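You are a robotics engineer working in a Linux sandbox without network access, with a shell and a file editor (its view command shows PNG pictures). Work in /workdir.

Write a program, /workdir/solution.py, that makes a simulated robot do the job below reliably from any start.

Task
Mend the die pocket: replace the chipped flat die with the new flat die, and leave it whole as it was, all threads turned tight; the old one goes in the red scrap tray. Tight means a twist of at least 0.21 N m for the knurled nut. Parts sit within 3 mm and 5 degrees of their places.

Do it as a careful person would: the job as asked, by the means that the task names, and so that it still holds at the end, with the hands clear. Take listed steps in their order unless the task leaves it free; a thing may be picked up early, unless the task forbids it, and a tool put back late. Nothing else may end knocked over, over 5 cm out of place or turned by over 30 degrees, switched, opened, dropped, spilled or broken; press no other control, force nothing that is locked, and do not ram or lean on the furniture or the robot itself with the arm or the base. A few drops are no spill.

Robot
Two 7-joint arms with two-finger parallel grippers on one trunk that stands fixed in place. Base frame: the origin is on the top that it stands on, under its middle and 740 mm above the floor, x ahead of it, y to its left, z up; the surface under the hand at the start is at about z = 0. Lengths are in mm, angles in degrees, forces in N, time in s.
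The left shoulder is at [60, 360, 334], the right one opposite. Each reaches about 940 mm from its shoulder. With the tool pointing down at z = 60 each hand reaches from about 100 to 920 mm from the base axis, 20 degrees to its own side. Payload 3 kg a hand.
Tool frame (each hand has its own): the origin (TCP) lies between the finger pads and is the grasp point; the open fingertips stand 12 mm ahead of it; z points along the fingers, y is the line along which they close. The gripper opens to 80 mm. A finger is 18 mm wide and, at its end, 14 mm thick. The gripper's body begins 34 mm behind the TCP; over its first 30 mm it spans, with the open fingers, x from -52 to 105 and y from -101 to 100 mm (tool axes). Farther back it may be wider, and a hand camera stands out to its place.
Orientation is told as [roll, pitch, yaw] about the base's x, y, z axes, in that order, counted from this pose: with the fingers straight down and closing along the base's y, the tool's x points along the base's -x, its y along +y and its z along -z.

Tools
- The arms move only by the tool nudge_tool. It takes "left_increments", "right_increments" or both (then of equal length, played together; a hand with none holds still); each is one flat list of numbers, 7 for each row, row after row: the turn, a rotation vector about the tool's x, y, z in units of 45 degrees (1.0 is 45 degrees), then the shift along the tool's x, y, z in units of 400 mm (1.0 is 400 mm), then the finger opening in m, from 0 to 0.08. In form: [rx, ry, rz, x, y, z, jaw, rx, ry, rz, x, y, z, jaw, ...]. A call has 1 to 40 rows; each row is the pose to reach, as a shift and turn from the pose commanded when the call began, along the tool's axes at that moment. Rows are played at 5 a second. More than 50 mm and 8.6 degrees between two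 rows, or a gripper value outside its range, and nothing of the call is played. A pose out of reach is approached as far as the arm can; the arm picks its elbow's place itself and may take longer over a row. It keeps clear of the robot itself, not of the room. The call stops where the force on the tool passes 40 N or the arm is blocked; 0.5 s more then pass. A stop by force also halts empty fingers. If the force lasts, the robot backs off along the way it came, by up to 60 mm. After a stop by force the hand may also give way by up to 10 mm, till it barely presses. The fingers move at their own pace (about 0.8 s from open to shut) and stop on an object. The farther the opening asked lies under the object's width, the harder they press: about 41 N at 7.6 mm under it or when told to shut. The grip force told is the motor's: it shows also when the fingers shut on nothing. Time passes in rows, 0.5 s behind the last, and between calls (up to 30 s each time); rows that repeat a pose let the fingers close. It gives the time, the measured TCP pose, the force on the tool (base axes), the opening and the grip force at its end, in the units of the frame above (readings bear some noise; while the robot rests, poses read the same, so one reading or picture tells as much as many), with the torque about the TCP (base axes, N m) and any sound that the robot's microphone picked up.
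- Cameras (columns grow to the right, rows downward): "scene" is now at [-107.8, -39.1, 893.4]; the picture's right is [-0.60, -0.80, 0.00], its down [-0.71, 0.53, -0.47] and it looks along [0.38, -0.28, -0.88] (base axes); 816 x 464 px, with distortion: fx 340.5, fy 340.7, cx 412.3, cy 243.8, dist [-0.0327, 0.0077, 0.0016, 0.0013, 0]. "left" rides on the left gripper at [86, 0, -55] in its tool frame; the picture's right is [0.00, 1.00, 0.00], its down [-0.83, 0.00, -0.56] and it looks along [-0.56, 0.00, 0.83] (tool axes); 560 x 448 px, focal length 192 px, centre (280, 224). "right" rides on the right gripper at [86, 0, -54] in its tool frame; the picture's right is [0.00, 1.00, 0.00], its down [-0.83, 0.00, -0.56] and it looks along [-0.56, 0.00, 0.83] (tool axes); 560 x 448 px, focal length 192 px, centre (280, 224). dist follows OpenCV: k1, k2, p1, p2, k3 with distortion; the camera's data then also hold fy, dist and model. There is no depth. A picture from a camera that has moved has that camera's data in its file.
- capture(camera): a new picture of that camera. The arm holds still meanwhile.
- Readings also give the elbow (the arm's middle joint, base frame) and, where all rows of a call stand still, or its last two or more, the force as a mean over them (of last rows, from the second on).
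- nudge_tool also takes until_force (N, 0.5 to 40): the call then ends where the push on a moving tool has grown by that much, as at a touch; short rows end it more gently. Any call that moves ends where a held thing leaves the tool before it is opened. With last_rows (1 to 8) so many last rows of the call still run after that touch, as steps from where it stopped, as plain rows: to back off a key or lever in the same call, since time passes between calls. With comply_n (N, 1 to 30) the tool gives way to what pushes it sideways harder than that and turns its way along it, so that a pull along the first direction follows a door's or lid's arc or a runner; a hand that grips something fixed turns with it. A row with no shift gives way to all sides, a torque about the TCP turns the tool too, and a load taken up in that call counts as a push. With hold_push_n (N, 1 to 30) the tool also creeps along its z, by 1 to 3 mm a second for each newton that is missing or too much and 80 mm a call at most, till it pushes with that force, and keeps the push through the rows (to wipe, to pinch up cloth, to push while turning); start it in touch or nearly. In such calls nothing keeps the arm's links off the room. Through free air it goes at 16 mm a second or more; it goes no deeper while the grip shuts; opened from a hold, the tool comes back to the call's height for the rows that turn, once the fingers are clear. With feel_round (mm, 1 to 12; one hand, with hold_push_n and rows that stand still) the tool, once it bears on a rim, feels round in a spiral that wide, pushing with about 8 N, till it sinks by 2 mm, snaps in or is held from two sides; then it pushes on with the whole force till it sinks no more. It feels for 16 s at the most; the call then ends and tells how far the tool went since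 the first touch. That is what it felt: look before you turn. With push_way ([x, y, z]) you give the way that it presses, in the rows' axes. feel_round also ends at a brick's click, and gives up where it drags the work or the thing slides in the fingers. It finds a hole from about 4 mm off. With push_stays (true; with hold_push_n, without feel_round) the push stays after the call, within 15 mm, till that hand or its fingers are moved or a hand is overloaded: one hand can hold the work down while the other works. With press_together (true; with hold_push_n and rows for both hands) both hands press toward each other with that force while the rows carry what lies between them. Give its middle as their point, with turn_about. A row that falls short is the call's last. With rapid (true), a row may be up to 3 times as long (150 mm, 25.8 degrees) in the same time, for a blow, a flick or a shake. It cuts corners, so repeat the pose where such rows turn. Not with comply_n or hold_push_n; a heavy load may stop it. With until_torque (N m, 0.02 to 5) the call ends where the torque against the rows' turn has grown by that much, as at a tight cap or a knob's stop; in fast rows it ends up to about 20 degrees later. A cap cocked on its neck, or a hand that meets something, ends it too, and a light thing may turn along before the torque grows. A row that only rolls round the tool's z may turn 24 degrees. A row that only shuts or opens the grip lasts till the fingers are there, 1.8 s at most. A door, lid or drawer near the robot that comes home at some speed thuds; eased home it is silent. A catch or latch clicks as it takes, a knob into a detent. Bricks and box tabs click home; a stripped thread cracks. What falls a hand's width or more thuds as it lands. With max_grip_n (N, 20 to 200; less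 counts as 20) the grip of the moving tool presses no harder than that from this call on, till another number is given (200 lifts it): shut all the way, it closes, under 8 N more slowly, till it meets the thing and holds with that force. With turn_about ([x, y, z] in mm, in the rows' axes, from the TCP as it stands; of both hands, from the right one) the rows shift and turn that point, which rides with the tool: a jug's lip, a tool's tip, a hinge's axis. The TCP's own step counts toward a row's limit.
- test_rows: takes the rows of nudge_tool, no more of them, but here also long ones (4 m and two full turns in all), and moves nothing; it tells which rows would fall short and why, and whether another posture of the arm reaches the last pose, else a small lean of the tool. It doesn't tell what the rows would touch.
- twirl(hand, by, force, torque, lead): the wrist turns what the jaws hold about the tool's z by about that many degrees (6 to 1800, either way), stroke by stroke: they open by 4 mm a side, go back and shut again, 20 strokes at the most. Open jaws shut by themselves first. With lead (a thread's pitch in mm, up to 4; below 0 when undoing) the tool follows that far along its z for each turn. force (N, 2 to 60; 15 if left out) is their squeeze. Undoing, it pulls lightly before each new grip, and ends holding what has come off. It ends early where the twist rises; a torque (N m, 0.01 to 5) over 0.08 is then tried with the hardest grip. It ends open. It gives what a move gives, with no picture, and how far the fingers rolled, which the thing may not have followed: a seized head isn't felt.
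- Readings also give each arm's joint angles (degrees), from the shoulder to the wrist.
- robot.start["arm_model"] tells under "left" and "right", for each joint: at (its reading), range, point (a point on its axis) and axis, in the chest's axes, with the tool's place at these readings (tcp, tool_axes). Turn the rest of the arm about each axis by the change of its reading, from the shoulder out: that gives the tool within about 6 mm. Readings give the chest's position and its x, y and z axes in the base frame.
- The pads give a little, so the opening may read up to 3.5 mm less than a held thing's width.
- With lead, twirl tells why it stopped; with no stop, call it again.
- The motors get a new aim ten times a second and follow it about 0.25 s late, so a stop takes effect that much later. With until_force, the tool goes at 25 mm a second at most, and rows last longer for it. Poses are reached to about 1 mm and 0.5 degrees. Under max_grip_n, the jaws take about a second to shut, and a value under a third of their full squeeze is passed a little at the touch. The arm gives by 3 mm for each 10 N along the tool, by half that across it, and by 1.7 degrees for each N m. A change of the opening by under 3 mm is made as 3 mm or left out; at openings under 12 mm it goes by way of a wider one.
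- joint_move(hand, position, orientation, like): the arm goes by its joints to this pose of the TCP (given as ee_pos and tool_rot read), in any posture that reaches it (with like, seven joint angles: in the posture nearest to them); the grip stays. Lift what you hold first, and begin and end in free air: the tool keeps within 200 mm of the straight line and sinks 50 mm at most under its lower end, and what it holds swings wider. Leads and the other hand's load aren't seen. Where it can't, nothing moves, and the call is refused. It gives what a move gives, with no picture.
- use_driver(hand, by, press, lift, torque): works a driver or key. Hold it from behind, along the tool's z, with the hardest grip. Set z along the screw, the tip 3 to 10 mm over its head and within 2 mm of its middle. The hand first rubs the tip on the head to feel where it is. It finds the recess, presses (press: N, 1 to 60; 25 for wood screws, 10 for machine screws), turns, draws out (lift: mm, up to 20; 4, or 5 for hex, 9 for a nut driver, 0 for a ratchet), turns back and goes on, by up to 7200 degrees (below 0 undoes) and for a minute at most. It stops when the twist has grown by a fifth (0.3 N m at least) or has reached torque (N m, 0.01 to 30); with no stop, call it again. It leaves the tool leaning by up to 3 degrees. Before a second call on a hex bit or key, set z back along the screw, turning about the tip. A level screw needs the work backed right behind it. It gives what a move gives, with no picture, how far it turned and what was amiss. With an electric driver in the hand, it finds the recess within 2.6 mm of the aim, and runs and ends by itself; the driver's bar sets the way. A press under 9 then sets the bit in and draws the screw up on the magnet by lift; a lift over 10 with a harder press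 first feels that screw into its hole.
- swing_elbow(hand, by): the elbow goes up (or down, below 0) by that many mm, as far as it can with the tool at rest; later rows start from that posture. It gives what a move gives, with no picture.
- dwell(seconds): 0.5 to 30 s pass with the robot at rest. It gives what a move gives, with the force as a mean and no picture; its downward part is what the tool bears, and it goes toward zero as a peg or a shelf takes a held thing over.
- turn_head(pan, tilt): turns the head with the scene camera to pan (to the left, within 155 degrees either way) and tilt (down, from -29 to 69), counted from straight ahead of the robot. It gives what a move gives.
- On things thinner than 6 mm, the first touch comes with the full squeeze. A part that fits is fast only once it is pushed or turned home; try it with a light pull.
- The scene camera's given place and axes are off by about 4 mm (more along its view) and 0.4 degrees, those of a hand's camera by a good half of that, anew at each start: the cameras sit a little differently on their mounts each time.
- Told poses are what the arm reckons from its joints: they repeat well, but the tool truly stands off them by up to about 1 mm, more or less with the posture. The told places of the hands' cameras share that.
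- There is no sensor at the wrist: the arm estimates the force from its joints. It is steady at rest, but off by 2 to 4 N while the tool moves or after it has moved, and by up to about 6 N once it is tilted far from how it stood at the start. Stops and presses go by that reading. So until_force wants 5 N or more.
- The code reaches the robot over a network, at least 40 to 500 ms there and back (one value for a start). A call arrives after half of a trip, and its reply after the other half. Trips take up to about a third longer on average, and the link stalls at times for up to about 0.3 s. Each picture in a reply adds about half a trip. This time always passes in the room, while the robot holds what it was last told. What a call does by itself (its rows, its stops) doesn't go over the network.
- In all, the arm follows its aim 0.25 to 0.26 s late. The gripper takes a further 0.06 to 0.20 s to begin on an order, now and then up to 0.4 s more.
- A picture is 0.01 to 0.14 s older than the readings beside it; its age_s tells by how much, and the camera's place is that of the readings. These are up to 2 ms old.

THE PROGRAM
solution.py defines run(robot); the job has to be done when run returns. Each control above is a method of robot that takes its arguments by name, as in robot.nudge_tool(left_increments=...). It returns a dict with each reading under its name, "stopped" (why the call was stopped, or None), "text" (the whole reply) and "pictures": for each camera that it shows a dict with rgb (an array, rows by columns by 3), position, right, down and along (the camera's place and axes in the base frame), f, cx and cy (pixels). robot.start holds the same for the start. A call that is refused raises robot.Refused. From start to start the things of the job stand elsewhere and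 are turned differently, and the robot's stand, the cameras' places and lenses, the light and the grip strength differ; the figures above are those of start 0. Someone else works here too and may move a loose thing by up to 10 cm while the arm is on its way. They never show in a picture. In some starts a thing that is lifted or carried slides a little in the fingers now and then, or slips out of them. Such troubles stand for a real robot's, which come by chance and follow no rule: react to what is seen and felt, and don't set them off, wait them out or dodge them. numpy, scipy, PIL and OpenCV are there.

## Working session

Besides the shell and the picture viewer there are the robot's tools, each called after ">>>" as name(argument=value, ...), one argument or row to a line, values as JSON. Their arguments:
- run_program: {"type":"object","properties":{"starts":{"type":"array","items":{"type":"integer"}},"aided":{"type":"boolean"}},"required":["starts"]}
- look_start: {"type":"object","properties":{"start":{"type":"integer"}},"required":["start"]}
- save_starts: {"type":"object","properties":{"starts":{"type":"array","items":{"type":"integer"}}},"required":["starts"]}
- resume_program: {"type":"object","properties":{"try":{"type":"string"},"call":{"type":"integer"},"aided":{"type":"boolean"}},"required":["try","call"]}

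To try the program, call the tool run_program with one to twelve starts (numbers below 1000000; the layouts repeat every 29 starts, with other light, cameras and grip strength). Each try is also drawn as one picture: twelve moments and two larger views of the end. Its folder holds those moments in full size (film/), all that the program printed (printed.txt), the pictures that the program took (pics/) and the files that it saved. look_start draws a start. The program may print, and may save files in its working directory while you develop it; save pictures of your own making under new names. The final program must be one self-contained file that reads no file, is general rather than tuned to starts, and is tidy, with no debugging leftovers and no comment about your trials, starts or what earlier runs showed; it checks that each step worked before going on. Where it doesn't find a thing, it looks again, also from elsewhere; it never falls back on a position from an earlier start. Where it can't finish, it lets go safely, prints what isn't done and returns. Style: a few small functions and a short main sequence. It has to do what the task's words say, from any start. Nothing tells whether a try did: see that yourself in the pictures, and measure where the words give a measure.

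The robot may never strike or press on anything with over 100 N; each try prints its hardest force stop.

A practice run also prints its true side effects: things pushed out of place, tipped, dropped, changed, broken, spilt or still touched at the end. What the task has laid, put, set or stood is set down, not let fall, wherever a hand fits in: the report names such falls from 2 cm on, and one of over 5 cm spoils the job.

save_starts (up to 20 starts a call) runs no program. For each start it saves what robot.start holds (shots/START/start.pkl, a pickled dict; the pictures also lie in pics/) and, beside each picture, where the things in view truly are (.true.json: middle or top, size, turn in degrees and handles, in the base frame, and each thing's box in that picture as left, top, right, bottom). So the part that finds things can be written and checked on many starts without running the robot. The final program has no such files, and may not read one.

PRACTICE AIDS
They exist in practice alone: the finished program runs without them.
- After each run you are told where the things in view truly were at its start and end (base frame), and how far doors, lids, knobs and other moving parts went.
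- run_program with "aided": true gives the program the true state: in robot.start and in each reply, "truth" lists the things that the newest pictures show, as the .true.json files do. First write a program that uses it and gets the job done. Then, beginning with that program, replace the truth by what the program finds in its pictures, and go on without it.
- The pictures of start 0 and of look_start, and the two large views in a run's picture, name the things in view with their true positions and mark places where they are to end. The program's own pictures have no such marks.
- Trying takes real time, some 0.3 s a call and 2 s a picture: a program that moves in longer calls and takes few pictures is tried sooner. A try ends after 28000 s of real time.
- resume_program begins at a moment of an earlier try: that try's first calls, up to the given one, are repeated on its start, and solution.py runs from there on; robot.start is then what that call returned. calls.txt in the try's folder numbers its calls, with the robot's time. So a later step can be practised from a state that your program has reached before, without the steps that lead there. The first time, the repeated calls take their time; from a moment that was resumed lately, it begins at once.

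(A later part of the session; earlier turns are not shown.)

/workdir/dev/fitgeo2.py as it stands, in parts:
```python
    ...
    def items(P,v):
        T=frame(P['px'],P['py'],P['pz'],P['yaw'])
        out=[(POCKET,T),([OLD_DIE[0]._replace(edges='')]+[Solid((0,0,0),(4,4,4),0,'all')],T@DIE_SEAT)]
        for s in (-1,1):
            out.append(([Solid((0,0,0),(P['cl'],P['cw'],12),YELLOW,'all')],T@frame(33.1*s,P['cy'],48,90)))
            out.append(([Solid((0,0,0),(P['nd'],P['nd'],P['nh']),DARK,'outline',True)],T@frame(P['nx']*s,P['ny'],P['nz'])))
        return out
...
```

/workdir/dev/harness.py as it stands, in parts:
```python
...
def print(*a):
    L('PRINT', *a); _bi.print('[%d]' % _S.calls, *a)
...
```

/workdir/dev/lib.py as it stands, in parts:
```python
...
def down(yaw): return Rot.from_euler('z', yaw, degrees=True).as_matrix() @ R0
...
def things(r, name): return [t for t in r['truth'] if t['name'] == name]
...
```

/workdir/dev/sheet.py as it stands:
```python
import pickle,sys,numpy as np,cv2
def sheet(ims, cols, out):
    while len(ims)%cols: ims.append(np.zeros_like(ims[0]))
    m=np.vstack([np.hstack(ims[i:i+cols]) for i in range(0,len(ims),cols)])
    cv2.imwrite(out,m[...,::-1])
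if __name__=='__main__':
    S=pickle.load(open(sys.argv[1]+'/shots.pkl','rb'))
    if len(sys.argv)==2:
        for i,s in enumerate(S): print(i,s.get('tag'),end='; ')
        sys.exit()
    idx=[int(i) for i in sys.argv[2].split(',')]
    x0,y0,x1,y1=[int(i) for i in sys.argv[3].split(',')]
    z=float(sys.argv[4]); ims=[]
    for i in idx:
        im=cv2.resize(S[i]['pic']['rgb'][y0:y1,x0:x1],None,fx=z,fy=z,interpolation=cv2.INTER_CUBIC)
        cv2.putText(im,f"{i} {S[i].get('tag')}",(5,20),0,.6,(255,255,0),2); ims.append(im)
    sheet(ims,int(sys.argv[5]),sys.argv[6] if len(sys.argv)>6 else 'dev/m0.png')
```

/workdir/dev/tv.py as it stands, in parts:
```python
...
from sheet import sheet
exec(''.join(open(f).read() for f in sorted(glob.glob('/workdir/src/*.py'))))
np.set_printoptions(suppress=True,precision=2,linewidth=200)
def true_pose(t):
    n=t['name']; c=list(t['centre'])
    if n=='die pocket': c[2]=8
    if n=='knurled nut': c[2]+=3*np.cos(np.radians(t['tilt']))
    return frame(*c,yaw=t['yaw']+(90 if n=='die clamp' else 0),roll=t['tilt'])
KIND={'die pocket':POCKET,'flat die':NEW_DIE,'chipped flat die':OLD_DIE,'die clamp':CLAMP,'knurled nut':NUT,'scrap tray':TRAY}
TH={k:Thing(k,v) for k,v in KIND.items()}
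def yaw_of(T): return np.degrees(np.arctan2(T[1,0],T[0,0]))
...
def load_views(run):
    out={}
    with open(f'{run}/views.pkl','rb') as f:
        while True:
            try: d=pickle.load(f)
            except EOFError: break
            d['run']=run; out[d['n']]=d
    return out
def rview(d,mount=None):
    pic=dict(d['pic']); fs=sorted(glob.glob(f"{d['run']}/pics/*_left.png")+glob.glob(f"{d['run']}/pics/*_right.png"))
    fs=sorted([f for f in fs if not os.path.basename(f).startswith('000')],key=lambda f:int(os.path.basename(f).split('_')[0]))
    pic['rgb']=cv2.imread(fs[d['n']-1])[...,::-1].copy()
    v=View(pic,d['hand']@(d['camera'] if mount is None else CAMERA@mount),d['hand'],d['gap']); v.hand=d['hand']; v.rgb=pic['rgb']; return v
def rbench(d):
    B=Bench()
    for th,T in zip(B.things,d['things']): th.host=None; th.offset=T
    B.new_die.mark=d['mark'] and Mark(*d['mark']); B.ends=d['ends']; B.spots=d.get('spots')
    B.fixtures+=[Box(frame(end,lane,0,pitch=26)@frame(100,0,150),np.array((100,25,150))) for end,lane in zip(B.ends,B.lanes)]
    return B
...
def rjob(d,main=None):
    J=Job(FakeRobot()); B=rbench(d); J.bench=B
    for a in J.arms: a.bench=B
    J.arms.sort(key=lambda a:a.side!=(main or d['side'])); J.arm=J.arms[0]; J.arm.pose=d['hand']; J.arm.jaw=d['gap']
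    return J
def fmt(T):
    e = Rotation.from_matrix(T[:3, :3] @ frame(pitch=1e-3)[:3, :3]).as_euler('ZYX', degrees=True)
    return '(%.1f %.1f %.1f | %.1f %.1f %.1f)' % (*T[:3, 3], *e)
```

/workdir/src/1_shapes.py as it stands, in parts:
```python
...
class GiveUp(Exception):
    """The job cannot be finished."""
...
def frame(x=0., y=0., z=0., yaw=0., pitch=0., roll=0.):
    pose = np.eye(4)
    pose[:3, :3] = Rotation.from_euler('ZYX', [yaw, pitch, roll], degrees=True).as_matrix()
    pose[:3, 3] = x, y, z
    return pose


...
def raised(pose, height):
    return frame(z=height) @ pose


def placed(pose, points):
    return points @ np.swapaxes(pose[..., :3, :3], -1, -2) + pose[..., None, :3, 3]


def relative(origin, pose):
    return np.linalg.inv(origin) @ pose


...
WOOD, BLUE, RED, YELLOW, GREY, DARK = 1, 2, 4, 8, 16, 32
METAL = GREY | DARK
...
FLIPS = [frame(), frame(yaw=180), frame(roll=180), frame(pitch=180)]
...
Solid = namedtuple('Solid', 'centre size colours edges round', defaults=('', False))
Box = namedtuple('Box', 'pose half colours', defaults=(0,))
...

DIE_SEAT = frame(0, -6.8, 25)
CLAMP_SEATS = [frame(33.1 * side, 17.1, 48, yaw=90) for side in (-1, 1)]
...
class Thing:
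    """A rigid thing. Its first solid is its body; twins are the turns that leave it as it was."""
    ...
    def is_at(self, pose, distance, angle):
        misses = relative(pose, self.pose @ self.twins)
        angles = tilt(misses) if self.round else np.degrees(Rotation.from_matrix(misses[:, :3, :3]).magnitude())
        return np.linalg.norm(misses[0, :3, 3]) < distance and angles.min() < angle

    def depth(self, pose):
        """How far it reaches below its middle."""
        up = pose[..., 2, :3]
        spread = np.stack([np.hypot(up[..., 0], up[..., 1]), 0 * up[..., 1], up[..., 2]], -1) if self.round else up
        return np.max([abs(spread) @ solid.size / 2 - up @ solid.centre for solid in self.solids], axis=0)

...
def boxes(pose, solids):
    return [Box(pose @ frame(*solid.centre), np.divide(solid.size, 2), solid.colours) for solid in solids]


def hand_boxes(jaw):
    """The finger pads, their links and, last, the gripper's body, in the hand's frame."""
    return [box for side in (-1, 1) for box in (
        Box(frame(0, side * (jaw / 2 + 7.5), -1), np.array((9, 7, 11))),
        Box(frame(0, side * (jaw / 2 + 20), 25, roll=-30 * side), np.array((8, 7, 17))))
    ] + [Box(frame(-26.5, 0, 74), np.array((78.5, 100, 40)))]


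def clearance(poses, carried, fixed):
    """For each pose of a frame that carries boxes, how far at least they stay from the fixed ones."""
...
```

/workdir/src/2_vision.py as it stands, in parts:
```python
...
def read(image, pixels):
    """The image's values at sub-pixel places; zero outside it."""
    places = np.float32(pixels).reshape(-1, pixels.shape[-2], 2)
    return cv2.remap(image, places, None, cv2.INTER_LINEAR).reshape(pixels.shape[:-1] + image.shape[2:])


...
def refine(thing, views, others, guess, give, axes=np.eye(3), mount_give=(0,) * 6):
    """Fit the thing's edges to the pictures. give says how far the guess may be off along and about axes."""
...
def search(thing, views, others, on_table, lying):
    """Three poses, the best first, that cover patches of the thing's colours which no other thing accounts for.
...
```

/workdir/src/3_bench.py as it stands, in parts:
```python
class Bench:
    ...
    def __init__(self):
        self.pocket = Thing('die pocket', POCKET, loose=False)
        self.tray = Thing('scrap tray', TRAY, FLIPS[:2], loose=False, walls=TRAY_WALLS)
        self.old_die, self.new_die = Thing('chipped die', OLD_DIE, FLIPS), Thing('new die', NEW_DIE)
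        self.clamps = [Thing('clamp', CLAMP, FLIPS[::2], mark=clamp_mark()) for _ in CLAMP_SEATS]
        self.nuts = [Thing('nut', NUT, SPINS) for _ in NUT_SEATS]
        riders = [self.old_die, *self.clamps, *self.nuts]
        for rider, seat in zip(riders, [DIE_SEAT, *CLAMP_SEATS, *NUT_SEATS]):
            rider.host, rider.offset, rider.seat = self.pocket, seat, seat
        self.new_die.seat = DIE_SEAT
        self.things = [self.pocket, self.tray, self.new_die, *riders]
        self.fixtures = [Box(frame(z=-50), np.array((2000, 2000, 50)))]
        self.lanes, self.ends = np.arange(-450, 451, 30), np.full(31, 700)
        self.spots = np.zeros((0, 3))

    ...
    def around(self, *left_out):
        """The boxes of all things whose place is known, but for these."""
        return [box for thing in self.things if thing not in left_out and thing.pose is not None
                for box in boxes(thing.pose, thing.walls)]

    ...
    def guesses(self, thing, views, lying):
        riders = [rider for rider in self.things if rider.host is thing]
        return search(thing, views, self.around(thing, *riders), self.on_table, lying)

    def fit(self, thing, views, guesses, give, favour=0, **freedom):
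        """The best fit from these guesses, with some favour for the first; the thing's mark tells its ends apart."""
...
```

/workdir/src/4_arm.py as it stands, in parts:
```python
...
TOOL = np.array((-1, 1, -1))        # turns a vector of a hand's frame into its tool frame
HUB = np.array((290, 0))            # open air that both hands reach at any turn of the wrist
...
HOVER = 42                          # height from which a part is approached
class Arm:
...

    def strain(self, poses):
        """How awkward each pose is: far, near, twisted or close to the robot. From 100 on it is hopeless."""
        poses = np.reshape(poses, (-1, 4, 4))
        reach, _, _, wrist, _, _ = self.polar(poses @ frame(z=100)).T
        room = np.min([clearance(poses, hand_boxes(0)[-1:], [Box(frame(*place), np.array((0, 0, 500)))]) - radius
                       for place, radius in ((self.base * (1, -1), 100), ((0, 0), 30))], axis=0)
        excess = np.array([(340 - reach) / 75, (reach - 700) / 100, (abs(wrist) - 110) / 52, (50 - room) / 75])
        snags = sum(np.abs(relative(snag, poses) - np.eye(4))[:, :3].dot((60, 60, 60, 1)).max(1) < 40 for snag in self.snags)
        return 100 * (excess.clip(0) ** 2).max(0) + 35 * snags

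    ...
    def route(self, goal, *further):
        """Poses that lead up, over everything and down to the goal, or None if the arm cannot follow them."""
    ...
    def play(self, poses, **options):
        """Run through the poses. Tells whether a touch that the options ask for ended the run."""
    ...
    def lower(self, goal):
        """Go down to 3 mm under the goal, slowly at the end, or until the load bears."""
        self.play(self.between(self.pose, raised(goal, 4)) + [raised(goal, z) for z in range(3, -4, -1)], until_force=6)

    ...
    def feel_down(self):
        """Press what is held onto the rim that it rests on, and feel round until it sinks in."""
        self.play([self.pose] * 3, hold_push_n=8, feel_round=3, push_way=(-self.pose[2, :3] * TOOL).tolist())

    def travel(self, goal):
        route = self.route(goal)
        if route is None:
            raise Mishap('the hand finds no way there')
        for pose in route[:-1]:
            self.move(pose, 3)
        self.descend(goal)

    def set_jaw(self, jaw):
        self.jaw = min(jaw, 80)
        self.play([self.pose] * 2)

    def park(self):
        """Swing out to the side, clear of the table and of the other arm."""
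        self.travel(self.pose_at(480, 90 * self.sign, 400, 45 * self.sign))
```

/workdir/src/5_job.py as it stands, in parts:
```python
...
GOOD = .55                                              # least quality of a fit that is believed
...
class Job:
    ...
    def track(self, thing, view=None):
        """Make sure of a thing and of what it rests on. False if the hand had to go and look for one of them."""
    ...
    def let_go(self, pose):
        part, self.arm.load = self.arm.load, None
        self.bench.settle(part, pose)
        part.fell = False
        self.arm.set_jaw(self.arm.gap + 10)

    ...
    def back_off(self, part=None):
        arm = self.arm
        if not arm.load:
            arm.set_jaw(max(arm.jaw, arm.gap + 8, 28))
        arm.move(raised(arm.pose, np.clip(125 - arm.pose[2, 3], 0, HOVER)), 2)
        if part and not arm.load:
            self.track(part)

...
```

View /workdir/runs/022_start21/film.png

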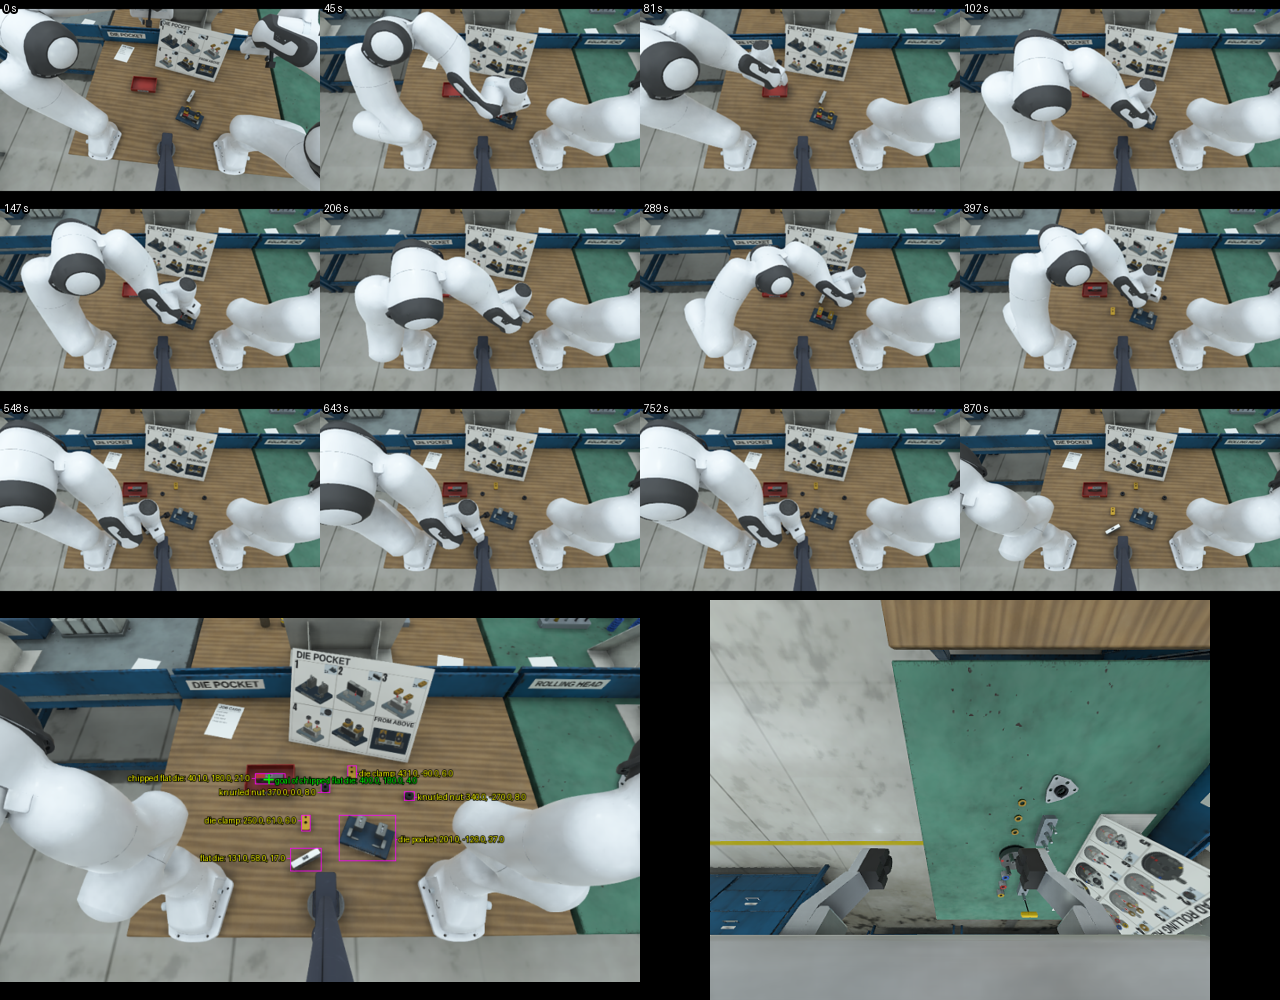

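```bash
cd /workdir; python - <<'E'
import re
def sub(f,a,b,n=1):
    s=open(f).read(); assert s.count(a)>=1,(f,a); open(f,'w').write(s.replace(a,b) if n==0 else s.replace(a,b,n))
sub('src/1_shapes.py','''DIE_SEAT = frame(''','''STAND = [Solid((0, 0, 250), (70, 70, 500), METAL)] + [                      # the robot's mast and its arms' feet
    Solid((x, 360 * side, size[2] / 2), size, METAL) for side in (-1, 1)
    for x, size in ((60, (140, 90, 300)), (20, (190, 130, 300)), (-10, (165, 186, 18)))]

DIE_SEAT = frame(''')
sub('src/3_bench.py','''        """The boxes of all things whose place is known, but for these."""
        return [box for thing in self.things if thing not in left_out and thing.pose is not None
                for box in boxes(thing.pose, thing.walls)]''','''        """The boxes of the robot's stand and of all things whose place is known, but for these."""
        return self.stand + [box for thing in self.things if thing not in left_out and thing.pose is not None
                             for box in boxes(thing.pose, thing.walls)]''')
sub('src/3_bench.py','''        self.fixtures = [Box(frame(z=-50), np.array((2000, 2000, 50)))]
''','''        self.stand, self.fixtures = boxes(frame(), STAND), [Box(frame(z=-50), np.array((2000, 2000, 50)))]
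''')
sub('src/4_arm.py','''        room = np.min([clearance(poses, hand_boxes(0)[-1:], [Box(frame(*place), np.array((0, 0, 500)))]) - radius
                       for place, radius in ((self.base * (1, -1), 100), ((0, 0), 30))], axis=0)
        excess = np.array([(340 - reach) / 75, (reach - 700) / 100, (abs(wrist) - 110) / 52, (50 - room) / 75])
''','''        room = np.minimum(self.pole_gap(poses, self.base * (1, -1)) - 98, self.pole_gap(poses, (0, 0)) - 35)
        excess = np.array([(340 - reach) / 75, (reach - 700) / 100, (abs(wrist) - 110) / 52, (60 - room) / 65])
''')
sub('src/4_arm.py','''    def strain(self, poses):''','''    def pole_gap(self, poses, place):
        """How far the gripper's body, a bar crossed by the camera's bracket, is from an upright pole."""
        pole = np.c_[np.tile(place, (len(poses), 1)), poses[:, 2, 3] + 60]
        x, y, _ = placed(np.linalg.inv(poses), pole[:, None])[:, 0].T
        return np.min([np.hypot((abs(x - middle) - a).clip(0), (abs(y) - b).clip(0))
                       for middle, a, b in ((0, 28, 100), (-26, 78, 28))], axis=0)

    def strain(self, poses):''')
E
cat > dev/a.py <<'E'
import sys; sys.path.insert(0,'/workdir/dev')
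from tv import *
D=load_views('/workdir/runs/022_start21'); J=rjob(D[40]); arm=[a for a in J.arms if a.side=='right'][0]
for target,bearing,pitch,wrist,pose,t,r in pickle.load(open('/workdir/runs/023_start8/self.pkl','rb')):
    print(target,bearing,pitch,wrist,'%.0f'%arm.pole_gap(pose[None],target)[0], end=' | ')
E
python dev/a.py
```

```text
(60, 360) -80 0 -150 97 | (60, 360) -80 0 -113 104 | (60, 360) -80 0 -76 92 | (60, 360) -80 0 -39 105 | (60, 360) -80 0 -2 98 | (60, 360) -80 0 35 99 | (60, 360) -80 0 72 102 | (60, 360) -80 0 109 91 | (60, 360) -80 0 146 109 | (60, 360) -80 25 35 98 | (60, 360) -80 25 72 98 | (60, 360) -80 25 109 81 | (60, 360) -80 25 146 78 | (60, 360) -80 -25 -76 95 | (60, 360) -80 -25 -39 93 | (60, 360) -80 -25 -2 90 | (60, 360) -80 -25 35 94 | (60, 360) -80 -25 72 104 | (60, 360) -40 0 -150 108 | (60, 360) -40 0 -113 92 | (60, 360) -40 0 -76 106 | (60, 360) -40 0 -39 96 | (60, 360) -40 0 -2 104 | (60, 360) -40 0 35 107 | (60, 360) -40 0 72 98 | (60, 360) -40 0 109 106 | (60, 360) -40 0 146 98 | (60, 360) -40 -25 -76 108 | (60, 360) -40 -25 -39 91 | (60, 360) -40 -25 -2 92 | (60, 360) -40 -25 35 92 | (60, 360) -40 -25 72 88 | (60, 360) -40 -25 109 104 | (0, 0) 35 0 -150 49 | (0, 0) 35 0 -113 17 | (0, 0) 35 0 -76 32 | (0, 0) 35 0 -39 29 | (0, 0) 35 0 -2 34 | (0, 0) 35 0 35 24 | (0, 0) 35 0 72 30 | (0, 0) 35 0 109 33 | (0, 0) 35 0 146 24 | (0, 0) 35 25 -150 30 | (0, 0) 35 25 -113 5 | (0, 0) 35 25 -76 0 | (0, 0) 35 -25 -113 45 | (0, 0) 35 -25 -76 27 | (0, 0) 35 -25 -39 18 | (0, 0) 35 -25 -2 35 | (0, 0) 35 -25 35 37 | (0, 0) 35 -25 72 34 | (0, 0) 35 -25 109 33 | 
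```

```bash
cd /workdir; cat > dev/ed.py <<'E'
def sub(f,a,b,n=1):
    f='/workdir/src/'+{1:'1_shapes',2:'2_vision',3:'3_bench',4:'4_arm',5:'5_job'}[f]+'.py'
    s=open(f).read(); assert s.count(a)>=1,(f,a); open(f,'w').write(s.replace(a,b) if n==0 else s.replace(a,b,n))
E
python - <<'E'
import sys; sys.path.insert(0,'dev')
from ed import sub
sub(1,'''STAND = [Solid((0, 0, 250), (70, 70, 500), METAL)] + [                      # the robot's mast and its arms' feet
    Solid((x, 360 * side, size[2] / 2), size, METAL) for side in (-1, 1)
    for x, size in ((60, (140, 90, 300)), (20, (190, 130, 300)), (-10, (165, 186, 18)))]
''','''STAND = [Solid((0, 0, 0), (70, 70, 900), METAL)] + [                        # the robot's mast and its arms' feet
    Solid((x, 360 * side, 0), size, METAL) for side in (-1, 1)
    for x, size in ((60, (140, 90, 600)), (20, (190, 130, 600)), (-10, (165, 186, 36)))]
''')
sub(3,'''        """The boxes of the robot's stand and of all things whose place is known, but for these."""
        return self.stand + [box for thing in self.things if thing not in left_out and thing.pose is not None
                             for box in boxes(thing.pose, thing.walls)]

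    def obstacles(self, *left_out):
        return self.fixtures + self.around(*left_out)
''','''        """The boxes of all things whose place is known, but for these."""
        return [box for thing in self.things if thing not in left_out and thing.pose is not None
                for box in boxes(thing.pose, thing.walls)]

    def obstacles(self, *left_out):
        return self.fixtures + self.around(*left_out)
''')
sub(3,'''        self.stand, self.fixtures = boxes(frame(), STAND), [Box(frame(z=-50), np.array((2000, 2000, 50)))]
''','''        self.stand = boxes(frame(), STAND)
        self.fixtures = [Box(frame(z=-50), np.array((2000, 2000, 50)))] + [
            Box(pose, np.minimum(half, (99, 99, 25))) for pose, half, _ in self.stand]     # higher up, the arm keeps clear
''')
sub(3,"search(thing, views, self.around(thing, *riders)","search(thing, views, self.stand + self.around(thing, *riders)")
sub(3,"refine(thing, views, self.around(thing), guess","refine(thing, views, self.stand + self.around(thing), guess")
sub(4,"- 98, self.pole_gap(poses, (0, 0)) - 35)","- 93, self.pole_gap(poses, (0, 0)) - 30)")
sub(5,"bench.fixtures[1:] + bench.around(part)","bench.obstacles(part)[1:]")
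sub(5,'''GOOD = .55                                              # least quality of a fit that is believed
FLAT, FREE = (4, 4, 0, 0, 0, 4)''','''GOOD, FAIR = .55, .42                                   # least quality of a fit: of a find, of what was expected
FLAT, FREE = (4, 4, .5, 0, 0, 4)''')
sub(5,"if fit.quality < GOOD or np","if fit.quality < FAIR or np")
sub(5,"if fit.quality > .4:","if fit.quality > FAIR:")
sub(5,"PITCHES = (0, 20, -20, 45, -45)","PITCHES = (0, 10, -10, 20, -20, 45, -45)")
sub(5,"(0, 12, -12, 24, -24, 36, -36)","(0, 7, -7, 14, -14, 25, -25, 36, -36)")
sub(5,"for guess in self.bench.guesses(thing, views, lying):","for guess in chain([thing.pose], self.bench.guesses(thing, views, lying)):")
sub(1,"from itertools import product","from itertools import chain, product")
E
cat > dev/a.py <<'E'
import sys; sys.path.insert(0,'/workdir/dev')
from tv import *
# effect of z freedom on single-view confirms
names={0:'die pocket',1:'scrap tray',2:'flat die',3:'chipped flat die',4:'die clamp',5:'die clamp',6:'knurled nut',7:'knurled nut'}
import re
res={}
for r in ('022_start2','022_start26','022_start1','022_start8'):
    D=load_views('/workdir/runs/'+r)
    for l in open(f'/workdir/runs/{r}/log.txt'):
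        m=re.search(r'fit (.*) views \[(\d+)\] q ([\d.]+) \(([-\d.]+) ([-\d.]+) ([-\d.]+)',l)
        if not m or 'hold' in l: continue
        d=D[int(m[2])]; B=rbench(d); p=np.array([float(m[k]) for k in (4,5,6)])
        th=min([t for t in B.things if t.name==m[1]],key=lambda t:np.linalg.norm(t.pose[:3,3]-p)); v=rview(d)
        if float(m[3])<.4: continue
        tr=[t for t in d['truth'] if t['name']==names[B.things.index(th)] and 'centre' in t]
        if not tr: continue
        c=min(tr,key=lambda t:np.linalg.norm(p-t['centre']))['centre']
        row=[]
        for g in (0,.3,.6,1.2):
            f=B.fit(th,[v],[th.pose],(4,4,g,0,0,4)); row+=[f.quality,np.linalg.norm(f.pose[:2,3]-c[:2]),f.pose[2,3]-th.pose[2,3]]
        res.setdefault((m[1],r),[]).append(row)
for k,v in sorted(res.items()):
    v=np.array(v); print(k,len(v),'qmin',v[:,0::3].min(0),'err',v[:,1::3].mean(0),'dz',v[:,2::3].mean(0))
E
python dev/a.py
```

```text
('chipped die', '022_start1') 3 qmin [0.81 0.77 0.8  0.81] err [0.91 0.93 0.59 0.71] dz [0.   0.01 0.15 0.36]
('chipped die', '022_start2') 3 qmin [0.74 0.73 0.77 0.76] err [1.11 1.18 1.31 1.45] dz [0.   0.08 0.25 0.43]
('chipped die', '022_start26') 3 qmin [0.61 0.64 0.63 0.67] err [1.01 1.   1.09 1.29] dz [0.   0.04 0.23 0.69]
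('chipped die', '022_start8') 3 qmin [0.81 0.8  0.82 0.82] err [0.64 0.62 0.59 0.59] dz [0.   0.04 0.11 0.24]
('clamp', '022_start1') 12 qmin [0.56 0.57 0.6  0.78] err [0.72 0.63 0.42 0.42] dz [0.   0.13 0.53 1.23]
('clamp', '022_start2') 28 qmin [0.47 0.49 0.49 0.81] err [1.37 1.34 1.19 0.93] dz [0.   0.07 0.39 1.58]
('clamp', '022_start26') 12 qmin [0.56 0.59 0.67 0.77] err [0.59 0.58 0.54 0.85] dz [0.   0.07 0.37 1.1 ]
('clamp', '022_start8') 12 qmin [0.6  0.62 0.7  0.82] err [0.79 0.71 0.45 0.47] dz [0.   0.13 0.59 1.38]
('die pocket', '022_start1') 19 qmin [0.68 0.71 0.66 0.73] err [0.51 0.55 0.54 0.57] dz [ 0.   -0.08 -0.18 -0.18]
('die pocket', '022_start2') 19 qmin [0.7  0.68 0.68 0.69] err [0.77 0.75 0.75 0.74] dz [ 0.   -0.04 -0.1  -0.17]
('die pocket', '022_start26') 19 qmin [0.71 0.73 0.73 0.74] err [0.63 0.62 0.67 0.71] dz [ 0.   -0.07 -0.19 -0.34]
('die pocket', '022_start8') 19 qmin [0.64 0.65 0.64 0.68] err [0.51 0.51 0.5  0.51] dz [ 0.   -0.03 -0.08 -0.14]
('new die', '022_start1') 4 qmin [0.69 0.68 0.67 0.67] err [0.5  0.48 0.49 0.51] dz [ 0.   -0.02 -0.06 -0.1 ]
('new die', '022_start2') 6 qmin [0.7  0.68 0.7  0.7 ] err [0.66 0.65 0.69 0.72] dz [0.   0.02 0.1  0.49]
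('new die', '022_start26') 4 qmin [0.7 0.7 0.7 0.7] err [1.04 1.07 1.13 1.2 ] dz [0.   0.05 0.14 0.35]
('new die', '022_start8') 6 qmin [0.7  0.7  0.7  0.68] err [0.96 0.95 0.93 0.98] dz [ 0.   -0.01 -0.07 -0.13]
('nut', '022_start1') 17 qmin [0.84 0.88 0.89 0.89] err [0.55 0.54 0.57 0.64] dz [0.   0.07 0.16 0.22]
('nut', '022_start2') 18 qmin [0.79 0.81 0.82 0.82] err [0.9  0.86 0.81 0.88] dz [ 0.   -0.02 -0.1  -0.27]
('nut', '022_start26') 18 qmin [0.79 0.79 0.75 0.79] err [0.47 0.45 0.41 0.47] dz [ 0.   -0.03 -0.09 -0.27]
('nut', '022_start8') 18 qmin [0.86 0.88 0.89 0.91] err [0.98 0.81 0.67 0.63] dz [0.   0.13 0.28 0.37]
('scrap tray', '022_start1') 2 qmin [0.68 0.67 0.62 0.88] err [1.18 1.44 1.47 2.22] dz [ 0.    0.01 -0.96 -3.13]
('scrap tray', '022_start2') 2 qmin [0.79 0.79 0.44 0.8 ] err [1.54 1.51 0.78 0.72] dz [ 0.    0.08 -1.04 -2.97]
('scrap tray', '022_start26') 2 qmin [0.82 0.88 0.62 0.84] err [1.16 1.13 0.96 0.43] dz [ 0.    0.13 -0.21 -3.08]
('scrap tray', '022_start8') 2 qmin [0.95 0.94 0.6  0.84] err [1.88 1.89 0.78 0.27] dz [ 0.    0.09 -0.85 -3.34]
```

```bash
cd /workdir; sed -i 's/FLAT, FREE = (4, 4, .5, 0, 0, 4)/FLAT, FREE = (4, 4, 0, 0, 0, 4)/' src/5_job.py; cat > dev/t_dim.py <<'E'
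import sys; sys.path.insert(0,'/workdir/dev')
from tv import *
import re
from multiprocessing import Pool
cases=[]
for r in ('022_start2','022_start26','022_start1','022_start8','022_start21'):
    D=load_views('/workdir/runs/'+r); n=0
    for l in open(f'/workdir/runs/{r}/log.txt'):
        m=re.search(r'fit (clamp) views \[(\d+)\] q ([\d.]+) \(([-\d.]+) ([-\d.]+) ([-\d.]+)',l)
        if not m or 'hold' in l: continue
        d=D[int(m[2])]; B=rbench(d); p=np.array([float(m[k]) for k in (4,5,6)])
        th=min(B.clamps,key=lambda t:np.linalg.norm(t.pose[:3,3]-p)); n+=1
        tr=[t for t in d['truth'] if t['name']=='die clamp' and 'centre' in t]
        c=min(tr,key=lambda t:np.linalg.norm(p-t['centre']))['centre']
        if n<=12: cases.append((rview(d),B.around(th),th.pose,c))
def ev(p):
    L,W,H,a,b,da,db=p
    th=Thing('c',[Solid((0,0,0),(L,W,H),YELLOW,'level'),Solid((a,0,0),(da,da,H),METAL,'all',True),Solid((b,0,0),(db,db,H),METAL,'all',True)])
    fs=[refine(th,[v],o,T,(4,4,0,0,0,4)) for v,o,T,c in cases]
    e=np.array([relative(T,f.pose)[:2,3]-relative(T,frame(*c))[:2,3] for f,(v,o,T,c) in zip(fs,cases)])
    q=np.array([f.quality for f in fs]); return q.mean(),q.min(),e.mean(0),np.linalg.norm(e,axis=1).mean()
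p=np.array([50,25.6,12,-1,17,9,7.5]); print(ev(p))
with Pool(4) as P:
  for it in range(2):
    for k,st in enumerate((.5,.3,.5,.3,.3,.4,.4)):
        c=[p+np.eye(7)[k]*st*j for j in (-2,-1,0,1,2,3)]; r=P.map(ev,c); j=int(np.argmax([x[0] for x in r])); p=c[j]; print(p,r[j],np.array([x[0] for x in r]))
E
nproc; time python dev/t_dim.py
```

```text
2
(np.float64(0.7452820549880177), np.float64(0.5164835164835165), array([ 0.26, -0.07]), np.float64(0.7759231611797863))
[51.  25.6 12.  -1.  17.   9.   7.5] (np.float64(0.7799202277195826), np.float64(0.5274725274725275), array([ 0.46, -0.07]), np.float64(1.090648747608557)) [0.68 0.7  0.75 0.78 0.78 0.77]
[51.  26.5 12.  -1.  17.   9.   7.5] (np.float64(0.9106021988194976), np.float64(0.7340425531914894), array([ 0.47, -0.11]), np.float64(1.0784829501328999)) [0.68 0.71 0.78 0.86 0.9  0.91]
[51.  26.5 12.  -1.  17.   9.   7.5] (np.float64(0.9106021988194976), np.float64(0.7340425531914894), array([ 0.47, -0.11]), np.float64(1.0784829501328999)) [0.87 0.9  0.91 0.9  0.87 0.84]
[51.  26.5 12.  -1.3 17.   9.   7.5] (np.float64(0.9149499897826869), np.float64(0.723404255319149), array([ 0.49, -0.1 ]), np.float64(1.0806315274676346)) [0.91 0.91 0.91 0.9  0.9  0.89]
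[51.  26.5 12.  -1.3 16.7  9.   7.5] (np.float64(0.916717288276801), np.float64(0.723404255319149), array([ 0.49, -0.1 ]), np.float64(1.068033785337842)) [0.91 0.92 0.91 0.91 0.9  0.89]
[51.  26.5 12.  -1.3 16.7  8.2  7.5] (np.float64(0.9254770591239184), np.float64(0.7419354838709677), array([ 0.49, -0.1 ]), np.float64(1.0532898708863045)) [0.93 0.92 0.92 0.9  0.89 0.87]
[51.  26.5 12.  -1.3 16.7  8.2  6.7] (np.float64(0.943308263763346), np.float64(0.8131868131868132), array([ 0.5, -0.1]), np.float64(1.0622570572469148)) [0.94 0.94 0.93 0.92 0.9  0.88]
[51.  26.5 12.  -1.3 16.7  8.2  6.7] (np.float64(0.943308263763346), np.float64(0.8131868131868132), array([ 0.5, -0.1]), np.float64(1.0622570572469148)) [0.91 0.94 0.94 0.92 0.88 0.83]
[51.  26.5 12.  -1.3 16.7  8.2  6.7] (np.float64(0.943308263763346), np.float64(0.8131868131868132), array([ 0.5, -0.1]), np.float64(1.0622570572469148)) [0.88 0.93 0.94 0.94 0.89 0.82]
[51.  26.5 12.  -1.3 16.7  8.2  6.7] (np.float64(0.943308263763346), np.float64(0.8131868131868132), array([ 0.5, -0.1]), np.float64(1.0622570572469148)) [0.89 0.93 0.94 0.93 0.9  0.87]
[51.  26.5 12.  -1.3 16.7  8.2  6.7] (np.float64(0.943308263763346), np.float64(0.8131868131868132), array([ 0.5, -0.1]), np.float64(1.0622570572469148)) [0.93 0.94 0.94 0.94 0.94 0.93]
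[51.  26.5 12.  -1.3 17.3  8.2  6.7] (np.float64(0.948010462644813), np.float64(0.8241758241758241), array([ 0.5, -0.1]), np.float64(1.0436724413267362)) [0.93 0.94 0.94 0.95 0.95 0.94]
[51.  26.5 12.  -1.3 17.3  8.2  6.7] (np.float64(0.948010462644813), np.float64(0.8241758241758241), array([ 0.5, -0.1]), np.float64(1.0436724413267362)) [0.94 0.95 0.95 0.94 0.94 0.92]
[51.  26.5 12.  -1.3 17.3  8.2  5.9] (np.float64(0.9558807571872672), np.float64(0.8333333333333334), array([ 0.51, -0.1 ]), np.float64(1.042766048342408)) [0.96 0.95 0.95 0.94 0.92 0.91]
real	1m54.178s
user	2m35.890s
sys	0m0.936s
```

```bash
cd /workdir; python - <<'E'
import sys; sys.path.insert(0,'dev')
from ed import sub
sub(1,'''(50, 25.6, 12), YELLOW''','''(50.4, 26.4, 12), YELLOW''')
sub(1,'''(9, 9, 12), METAL, 'all', True),                 #''','''(8.3, 8.3, 12), METAL, 'all', True),             #''')
sub(1,'''(7.5, 7.5, 12)''','''(6.5, 6.5, 12)''')
sub(4,'''    def feel_down(self):
        """Press what is held onto the rim that it rests on, and feel round until it sinks in."""
        self.play([self.pose] * 3, hold_push_n=8, feel_round=3, push_way=(-self.pose[2, :3] * TOOL).tolist())
''','''    def press(self, poses, force, **options):
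        """Run through the poses while pressing straight down."""
        self.play(poses, hold_push_n=force, push_way=(-self.pose[2, :3] * TOOL).tolist(), **options)
''')
sub(5,"self.arm.feel_down()","self.arm.press([self.arm.pose] * 3, 8, feel_round=3)")
sub(5,'''        """A grip from which the part can be taken on. The other arm helps if the part is out of reach."""
        for arm in self.arms:
            grips, refused = self.grips(arm, part), set()
            if grips and arm is not self.arm:
                self.arm.park()
                self.arm = arm
''','''        """A grip from which the part can be taken on, if there is one. The other arm helps if need be."""
        for arm in self.arms:
            grips, refused = self.grips(arm, part), set()
            if grips:
                self.use(arm)
''')
sub(5,'''        raise GiveUp(f'the {part.name} lies where no hand can take it')
''','''        return None

    def drags(self, arm, part):
        """Paths on which the shut fingers can slide the part, about lengthwise, into the open; the best first."""
        start, obstacles = part.pose, self.bench.obstacles(part)[1:]
        top = start[2, 3] + part.depth(start) + 12
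        touches = [frame(*(start @ frame(along * part.half[0]))[:2, 3], top, yaw, pitch)
                   for along, yaw, pitch in product((0, .4, -.4, .75, -.75), range(0, 360, 20), (0, 20, -20, -35))]
        paths = [np.array([frame(*(step * frame(yaw=yaw_of(start) + slant)[:3, 0])) for step in range(0, length, 10)])
                 for length, slant in product((60, 110, 160), (0, 15, -15, 30, -30, 180, 195, 165, 210, 150))]
        rooms = [clearance(path @ start, boxes(frame(), part.solids[:1]), obstacles) for path in paths]
        costs = [arm.strain(path[-1] @ start @ FLIPS[:2]).min() - min(room[-1], 40) + len(path)
                 for path, room in zip(paths, rooms)]
        for k in np.argsort(costs):
            if rooms[k].min() > min(rooms[k][0] - 1, 5):
                drags = sorted((paths[k] @ touch for touch in touches), key=lambda drag: arm.strain(drag).max())[:20]
                yield from [drag for drag in drags if arm.strain(drag).max() < 100 and arm.room(drag, 0, part).min() > 2][:3]
''')
sub(5,'''    def approach(self, part, pose, opening):''','''    def use(self, arm):
        if arm is not self.arm:
            self.arm.park()
            self.arm = arm

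    def drag(self, part):
        """Slide a part that no hand can take out of its corner."""
        for arm in self.arms:
            for drag in self.drags(arm, part):
                self.use(arm)
                if arm.route(raised(drag[0], HOVER), drag[0], drag[len(drag) // 2], drag[-1]):
                    before, arm.jaw = part.pose, 28
                    arm.travel(raised(drag[0], HOVER))
                    if self.track(part) and part.is_at(before, 4, 6):
                        arm.set_jaw(0)
                        arm.lower(drag[0])
                        arm.press([drag[0]] * 4 + list(drag), 12)
                        part.place(drag[-1] @ relative(drag[0], before))
                        self.back_off(part)
                    return
        raise GiveUp(f'the {part.name} lies where no hand can take it')

    def approach(self, part, pose, opening):''')
sub(5,'''            if not self.approach(part, grip.pose, grip.opening):
                return False
''','''            if grip is None:
                self.drag(part)
            if grip is None or not self.approach(part, grip.pose, grip.opening):
                return False
''')
sub(5,'''        costs += np.min([self.arm.strain''','''        costs += sum(40 * (np.linalg.norm(bench.spots - used, axis=1) < 70) for used in part.trail)
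        costs += np.min([self.arm.strain''')
sub(5,'''        self.let_go(target)
        arm.move''','''        self.let_go(target)
        part.trail.append(target[:3, 3])
        arm.move''')
sub(1,'''        self.host = self.offset = None
''','''        self.trail = []             # where it has been set down
        self.host = self.offset = None
''')
E
cat > dev/a.py <<'E'
import sys; sys.path.insert(0,'/workdir/dev')
from tv import *
D=load_views('/workdir/runs/022_start28'); J=rjob(D[8]); B=J.bench; part=B.new_die; part.place(frame(65,-240,17,-20)); arm=J.arm
print([len(J.grips(a,part)) for a in J.arms])
t=time.time()
for k,d in enumerate(J.drags(arm,part)):
    print(fmt(d[0]),fmt(d[-1]),arm.strain(d).max(),time.time()-t)
    if k>10: break
E
python dev/a.py
```

```text
[0, 0]
(33.3 -228.5 46.0 | -80.0 -20.0 0.0) (-107.7 -177.2 46.0 | -80.0 -20.0 0.0) 80.68839784255616 0.1859753131866455
(33.3 -228.5 46.0 | -60.0 -20.0 0.0) (-107.7 -177.2 46.0 | -60.0 -20.0 0.0) 95.95053818072759 0.18649601936340332
(33.3 -228.5 46.0 | -40.0 -35.0 0.0) (-107.7 -177.2 46.0 | -40.0 -35.0 0.0) 99.45753701914784 0.1869966983795166
(33.3 -228.5 46.0 | -80.0 -20.0 0.0) (-89.6 -142.4 46.0 | -80.0 -20.0 0.0) 80.68839784255616 0.3202085494995117
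(33.3 -228.5 46.0 | -60.0 -20.0 0.0) (-89.6 -142.4 46.0 | -60.0 -20.0 0.0) 95.95053818072759 0.32085394859313965
(33.3 -228.5 46.0 | -40.0 -35.0 0.0) (-89.6 -142.4 46.0 | -40.0 -35.0 0.0) 99.45753701914784 0.3213651180267334
(33.3 -228.5 46.0 | -80.0 -20.0 0.0) (-31.0 -151.9 46.0 | -80.0 -20.0 0.0) 83.57036625140378 0.4471316337585449
(33.3 -228.5 46.0 | -60.0 -20.0 0.0) (-31.0 -151.9 46.0 | -60.0 -20.0 0.0) 95.95053818072759 0.4476490020751953
(33.3 -228.5 46.0 | -80.0 -20.0 0.0) (-48.6 -171.1 46.0 | -80.0 -20.0 0.0) 80.68839784255616 0.5947623252868652
(33.3 -228.5 46.0 | -60.0 -20.0 0.0) (-48.6 -171.1 46.0 | -60.0 -20.0 0.0) 95.95053818072759 0.595285177230835
(33.3 -228.5 46.0 | -40.0 -35.0 0.0) (-48.6 -171.1 46.0 | -40.0 -35.0 0.0) 99.45753701914784 0.595787525177002
(33.3 -228.5 46.0 | -80.0 -20.0 0.0) (-116.1 -215.4 46.0 | -80.0 -20.0 0.0) 80.68839784255616 0.7349355220794678
```

```bash
cd /workdir; python - <<'E'
import sys; sys.path.insert(0,'dev')
from ed import sub
sub(5,'''        paths = [np.array([frame(*(step * frame(yaw=yaw_of(start) + slant)[:3, 0])) for step in range(0, length, 10)])
                 for length, slant in product((60, 110, 160), (0, 15, -15, 30, -30, 180, 195, 165, 210, 150))]
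''','''        ways = [frame(yaw=yaw_of(start) + back + slant)[:3, 0] for back, slant in product((0, 180), range(-30, 31, 10))]
        paths = [np.array([frame(*step * way) for step in range(0, length, 10)]) for length in (70, 120, 170, 220)
                 for way in ways if way[:2] @ (HUB - start[:2, 3]) > 0]
''')
E
python dev/a.py
```

```text
[0, 0]
(33.3 -228.5 46.0 | -80.0 -20.0 0.0) (-37.4 -144.2 46.0 | -80.0 -20.0 0.0) 83.57036625140378 0.7625038623809814
(33.3 -228.5 46.0 | -60.0 -20.0 0.0) (-37.4 -144.2 46.0 | -60.0 -20.0 0.0) 95.95053818072759 0.7630813121795654
(33.3 -228.5 46.0 | -80.0 -20.0 0.0) (-69.6 -105.9 46.0 | -80.0 -20.0 0.0) 83.57036625140378 1.4237799644470215
(33.3 -228.5 46.0 | -80.0 -20.0 0.0) (-5.3 -182.5 46.0 | -80.0 -20.0 0.0) 80.68839784255616 1.568328857421875
(33.3 -228.5 46.0 | -60.0 -20.0 0.0) (-5.3 -182.5 46.0 | -60.0 -20.0 0.0) 95.95053818072759 1.5688416957855225
```

```bash
cd /workdir; cat > dev/b.py <<'E'
import sys; sys.path.insert(0,'/workdir/dev')
from tv import *
D=load_views('/workdir/runs/022_start28'); J=rjob(D[8]); B=J.bench; part=B.new_die; part.place(frame(65,-240,17,-20)); arm=J.arm
start=part.pose; obstacles=B.obstacles(part)[1:]; top=46
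touches = [frame(*(start @ frame(along * part.half[0]))[:2, 3], top, yaw, pitch)
                   for along, yaw, pitch in product((0, .4, -.4, .75, -.75), range(0, 360, 20), (0, 20, -20, -35,35,50))]
for sl in (0,10,20,30,40):
    way=frame(yaw=-20+sl)[:3,0]; path=np.array([frame(*step * way) for step in range(0, 170, 10)])
    print(sl,clearance(path @ start, boxes(frame(), part.solids[:1]), obstacles).round())
    for d in sorted((path@t for t in touches),key=lambda d:arm.strain(d).max())[:4]: print('   ',fmt(d[0]),'%.0f'%arm.strain(d).max(),arm.room(d,0,part).round())
E
python dev/b.py
```

```text
0 [13. 13. 13. 13. 13. 13. 13. 13. 22. 25. 25. 25. 25. 26. 36. 38. 40.]
    (96.7 -251.5 46.0 | -120.0 -35.0 0.0) 146 [-13. -15. -16. -18. -19. -20. -22. -23. -25. -26. -23. -19. -16.  -8.   1.  11.  14.]
    (96.7 -251.5 46.0 | -120.0 -20.0 0.0) 148 [10.  9.  7.  5.  4.  2.  0. -1. -3. -4. -6. -8. -3. -5.  2. 12. 22.]
    (65.0 -240.0 46.0 | -100.0 -35.0 0.0) 152 [-27. -29. -28. -26. -25. -24. -22. -21. -19. -18. -17. -15. -14. -12. -11.  -9.  -8.]
    (48.1 -233.8 46.0 | -120.0 -35.0 0.0) 152 [ -6.  -7.  -9. -10. -12. -13. -14. -16. -17. -19. -20. -22. -23. -24. -26. -25. -19.]
10 [13. 15. 16. 18. 20. 21. 23. 25. 27. 35. 42. 44. 45. 47. 49. 52. 61.]
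    (33.3 -228.5 46.0 | -100.0 -20.0 0.0) 107 [ -3. -13. -14. -15. -15. -15. -15. -15. -15. -15. -15. -15. -15. -15. -15. -15. -15.]
    (33.3 -228.5 46.0 | -100.0 -35.0 0.0) 110 [-10. -13. -23. -29. -34. -34. -34. -34. -34. -34. -34. -34. -34. -34. -34. -34. -34.]
    (48.1 -233.8 46.0 | -100.0 -20.0 0.0) 115 [-11. -13. -13. -13. -13. -13. -13. -13. -13. -13. -13. -13. -13. -13. -13. -13. -13.]
    (48.1 -233.8 46.0 | -100.0 -35.0 0.0) 118 [-18. -27. -29. -33. -33. -33. -33. -33. -33. -33. -33. -33. -33. -33. -33. -33. -33.]
20 [13. 16. 20. 23. 26. 30. 33. 37. 40. 44. 47. 51. 48. 45. 41. 38. 34.]
    (33.3 -228.5 46.0 | -80.0 -20.0 0.0) 99 [ 18.  17.   7.  -3.  -8. -17. -19. -29. -33. -34. -34. -35. -36. -36. -36. -36. -36.]
    (33.3 -228.5 46.0 | -100.0 -20.0 0.0) 99 [ -3. -13. -16. -20. -22. -23. -25. -27. -28. -30. -32. -33. -35. -36. -36. -36. -35.]
    (33.3 -228.5 46.0 | -80.0 -35.0 0.0) 103 [ -2.  -2.  -7.  -8. -12. -22. -32. -36. -45. -49. -54. -53. -52. -51. -50. -49. -48.]
    (33.3 -228.5 46.0 | -100.0 -35.0 0.0) 103 [-10. -13. -23. -32. -35. -39. -40. -41. -42. -43. -44. -45. -46. -48. -48. -49. -50.]
30 [13. 18. 23. 28. 33. 38. 43. 48. 49. 44. 39. 34. 29. 24. 19. 14.  9.]
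    (33.3 -228.5 46.0 | -80.0 -20.0 0.0) 81 [ 18.  17.   7.  -3.  -8. -16. -20. -28. -28. -28. -28. -28. -28. -28. -28. -28. -28.]
    (33.3 -228.5 46.0 | -80.0 -35.0 0.0) 87 [ -2.  -2.  -5.  -9. -13. -23. -33. -37. -40. -46. -46. -46. -46. -46. -46. -46. -46.]
    (33.3 -228.5 46.0 | -100.0 -20.0 0.0) 99 [ -3. -12. -20. -22. -28. -31. -34. -36. -36. -34. -33. -32. -31. -30. -29. -27. -26.]
    (33.3 -228.5 46.0 | -120.0 -35.0 0.0) 100 [ -4.  -9. -14. -20. -25. -30. -34. -38. -42. -45. -49. -52. -48. -44. -41. -37. -36.]
40 [ 13.  19.  26.  32.  39.  45.  50.  44.  38.  31.  25.  18.  12.   5.  -1.  -7. -13.]
    (33.3 -228.5 46.0 | -80.0 -20.0 0.0) 81 [ 18.  17.   7.  -3.  -8. -13. -19. -24. -24. -23. -22. -25. -35. -36. -36. -36. -36.]
    (33.3 -228.5 46.0 | -80.0 -35.0 0.0) 87 [ -2.  -2.  -3.  -7. -12. -22. -32. -36. -39. -38. -37. -36. -42. -48. -49. -50. -51.]
    (33.3 -228.5 46.0 | -60.0 -20.0 0.0) 96 [ 20.  24.  26.  20.  10.  -0.  -2. -12. -13. -13. -14. -15. -15. -16. -23. -28. -29.]
    (33.3 -228.5 46.0 | -120.0 -35.0 0.0) 98 [ -4. -10. -16. -23. -29. -34. -39. -43. -47. -52. -48. -44. -39. -36. -36. -40. -45.]
```

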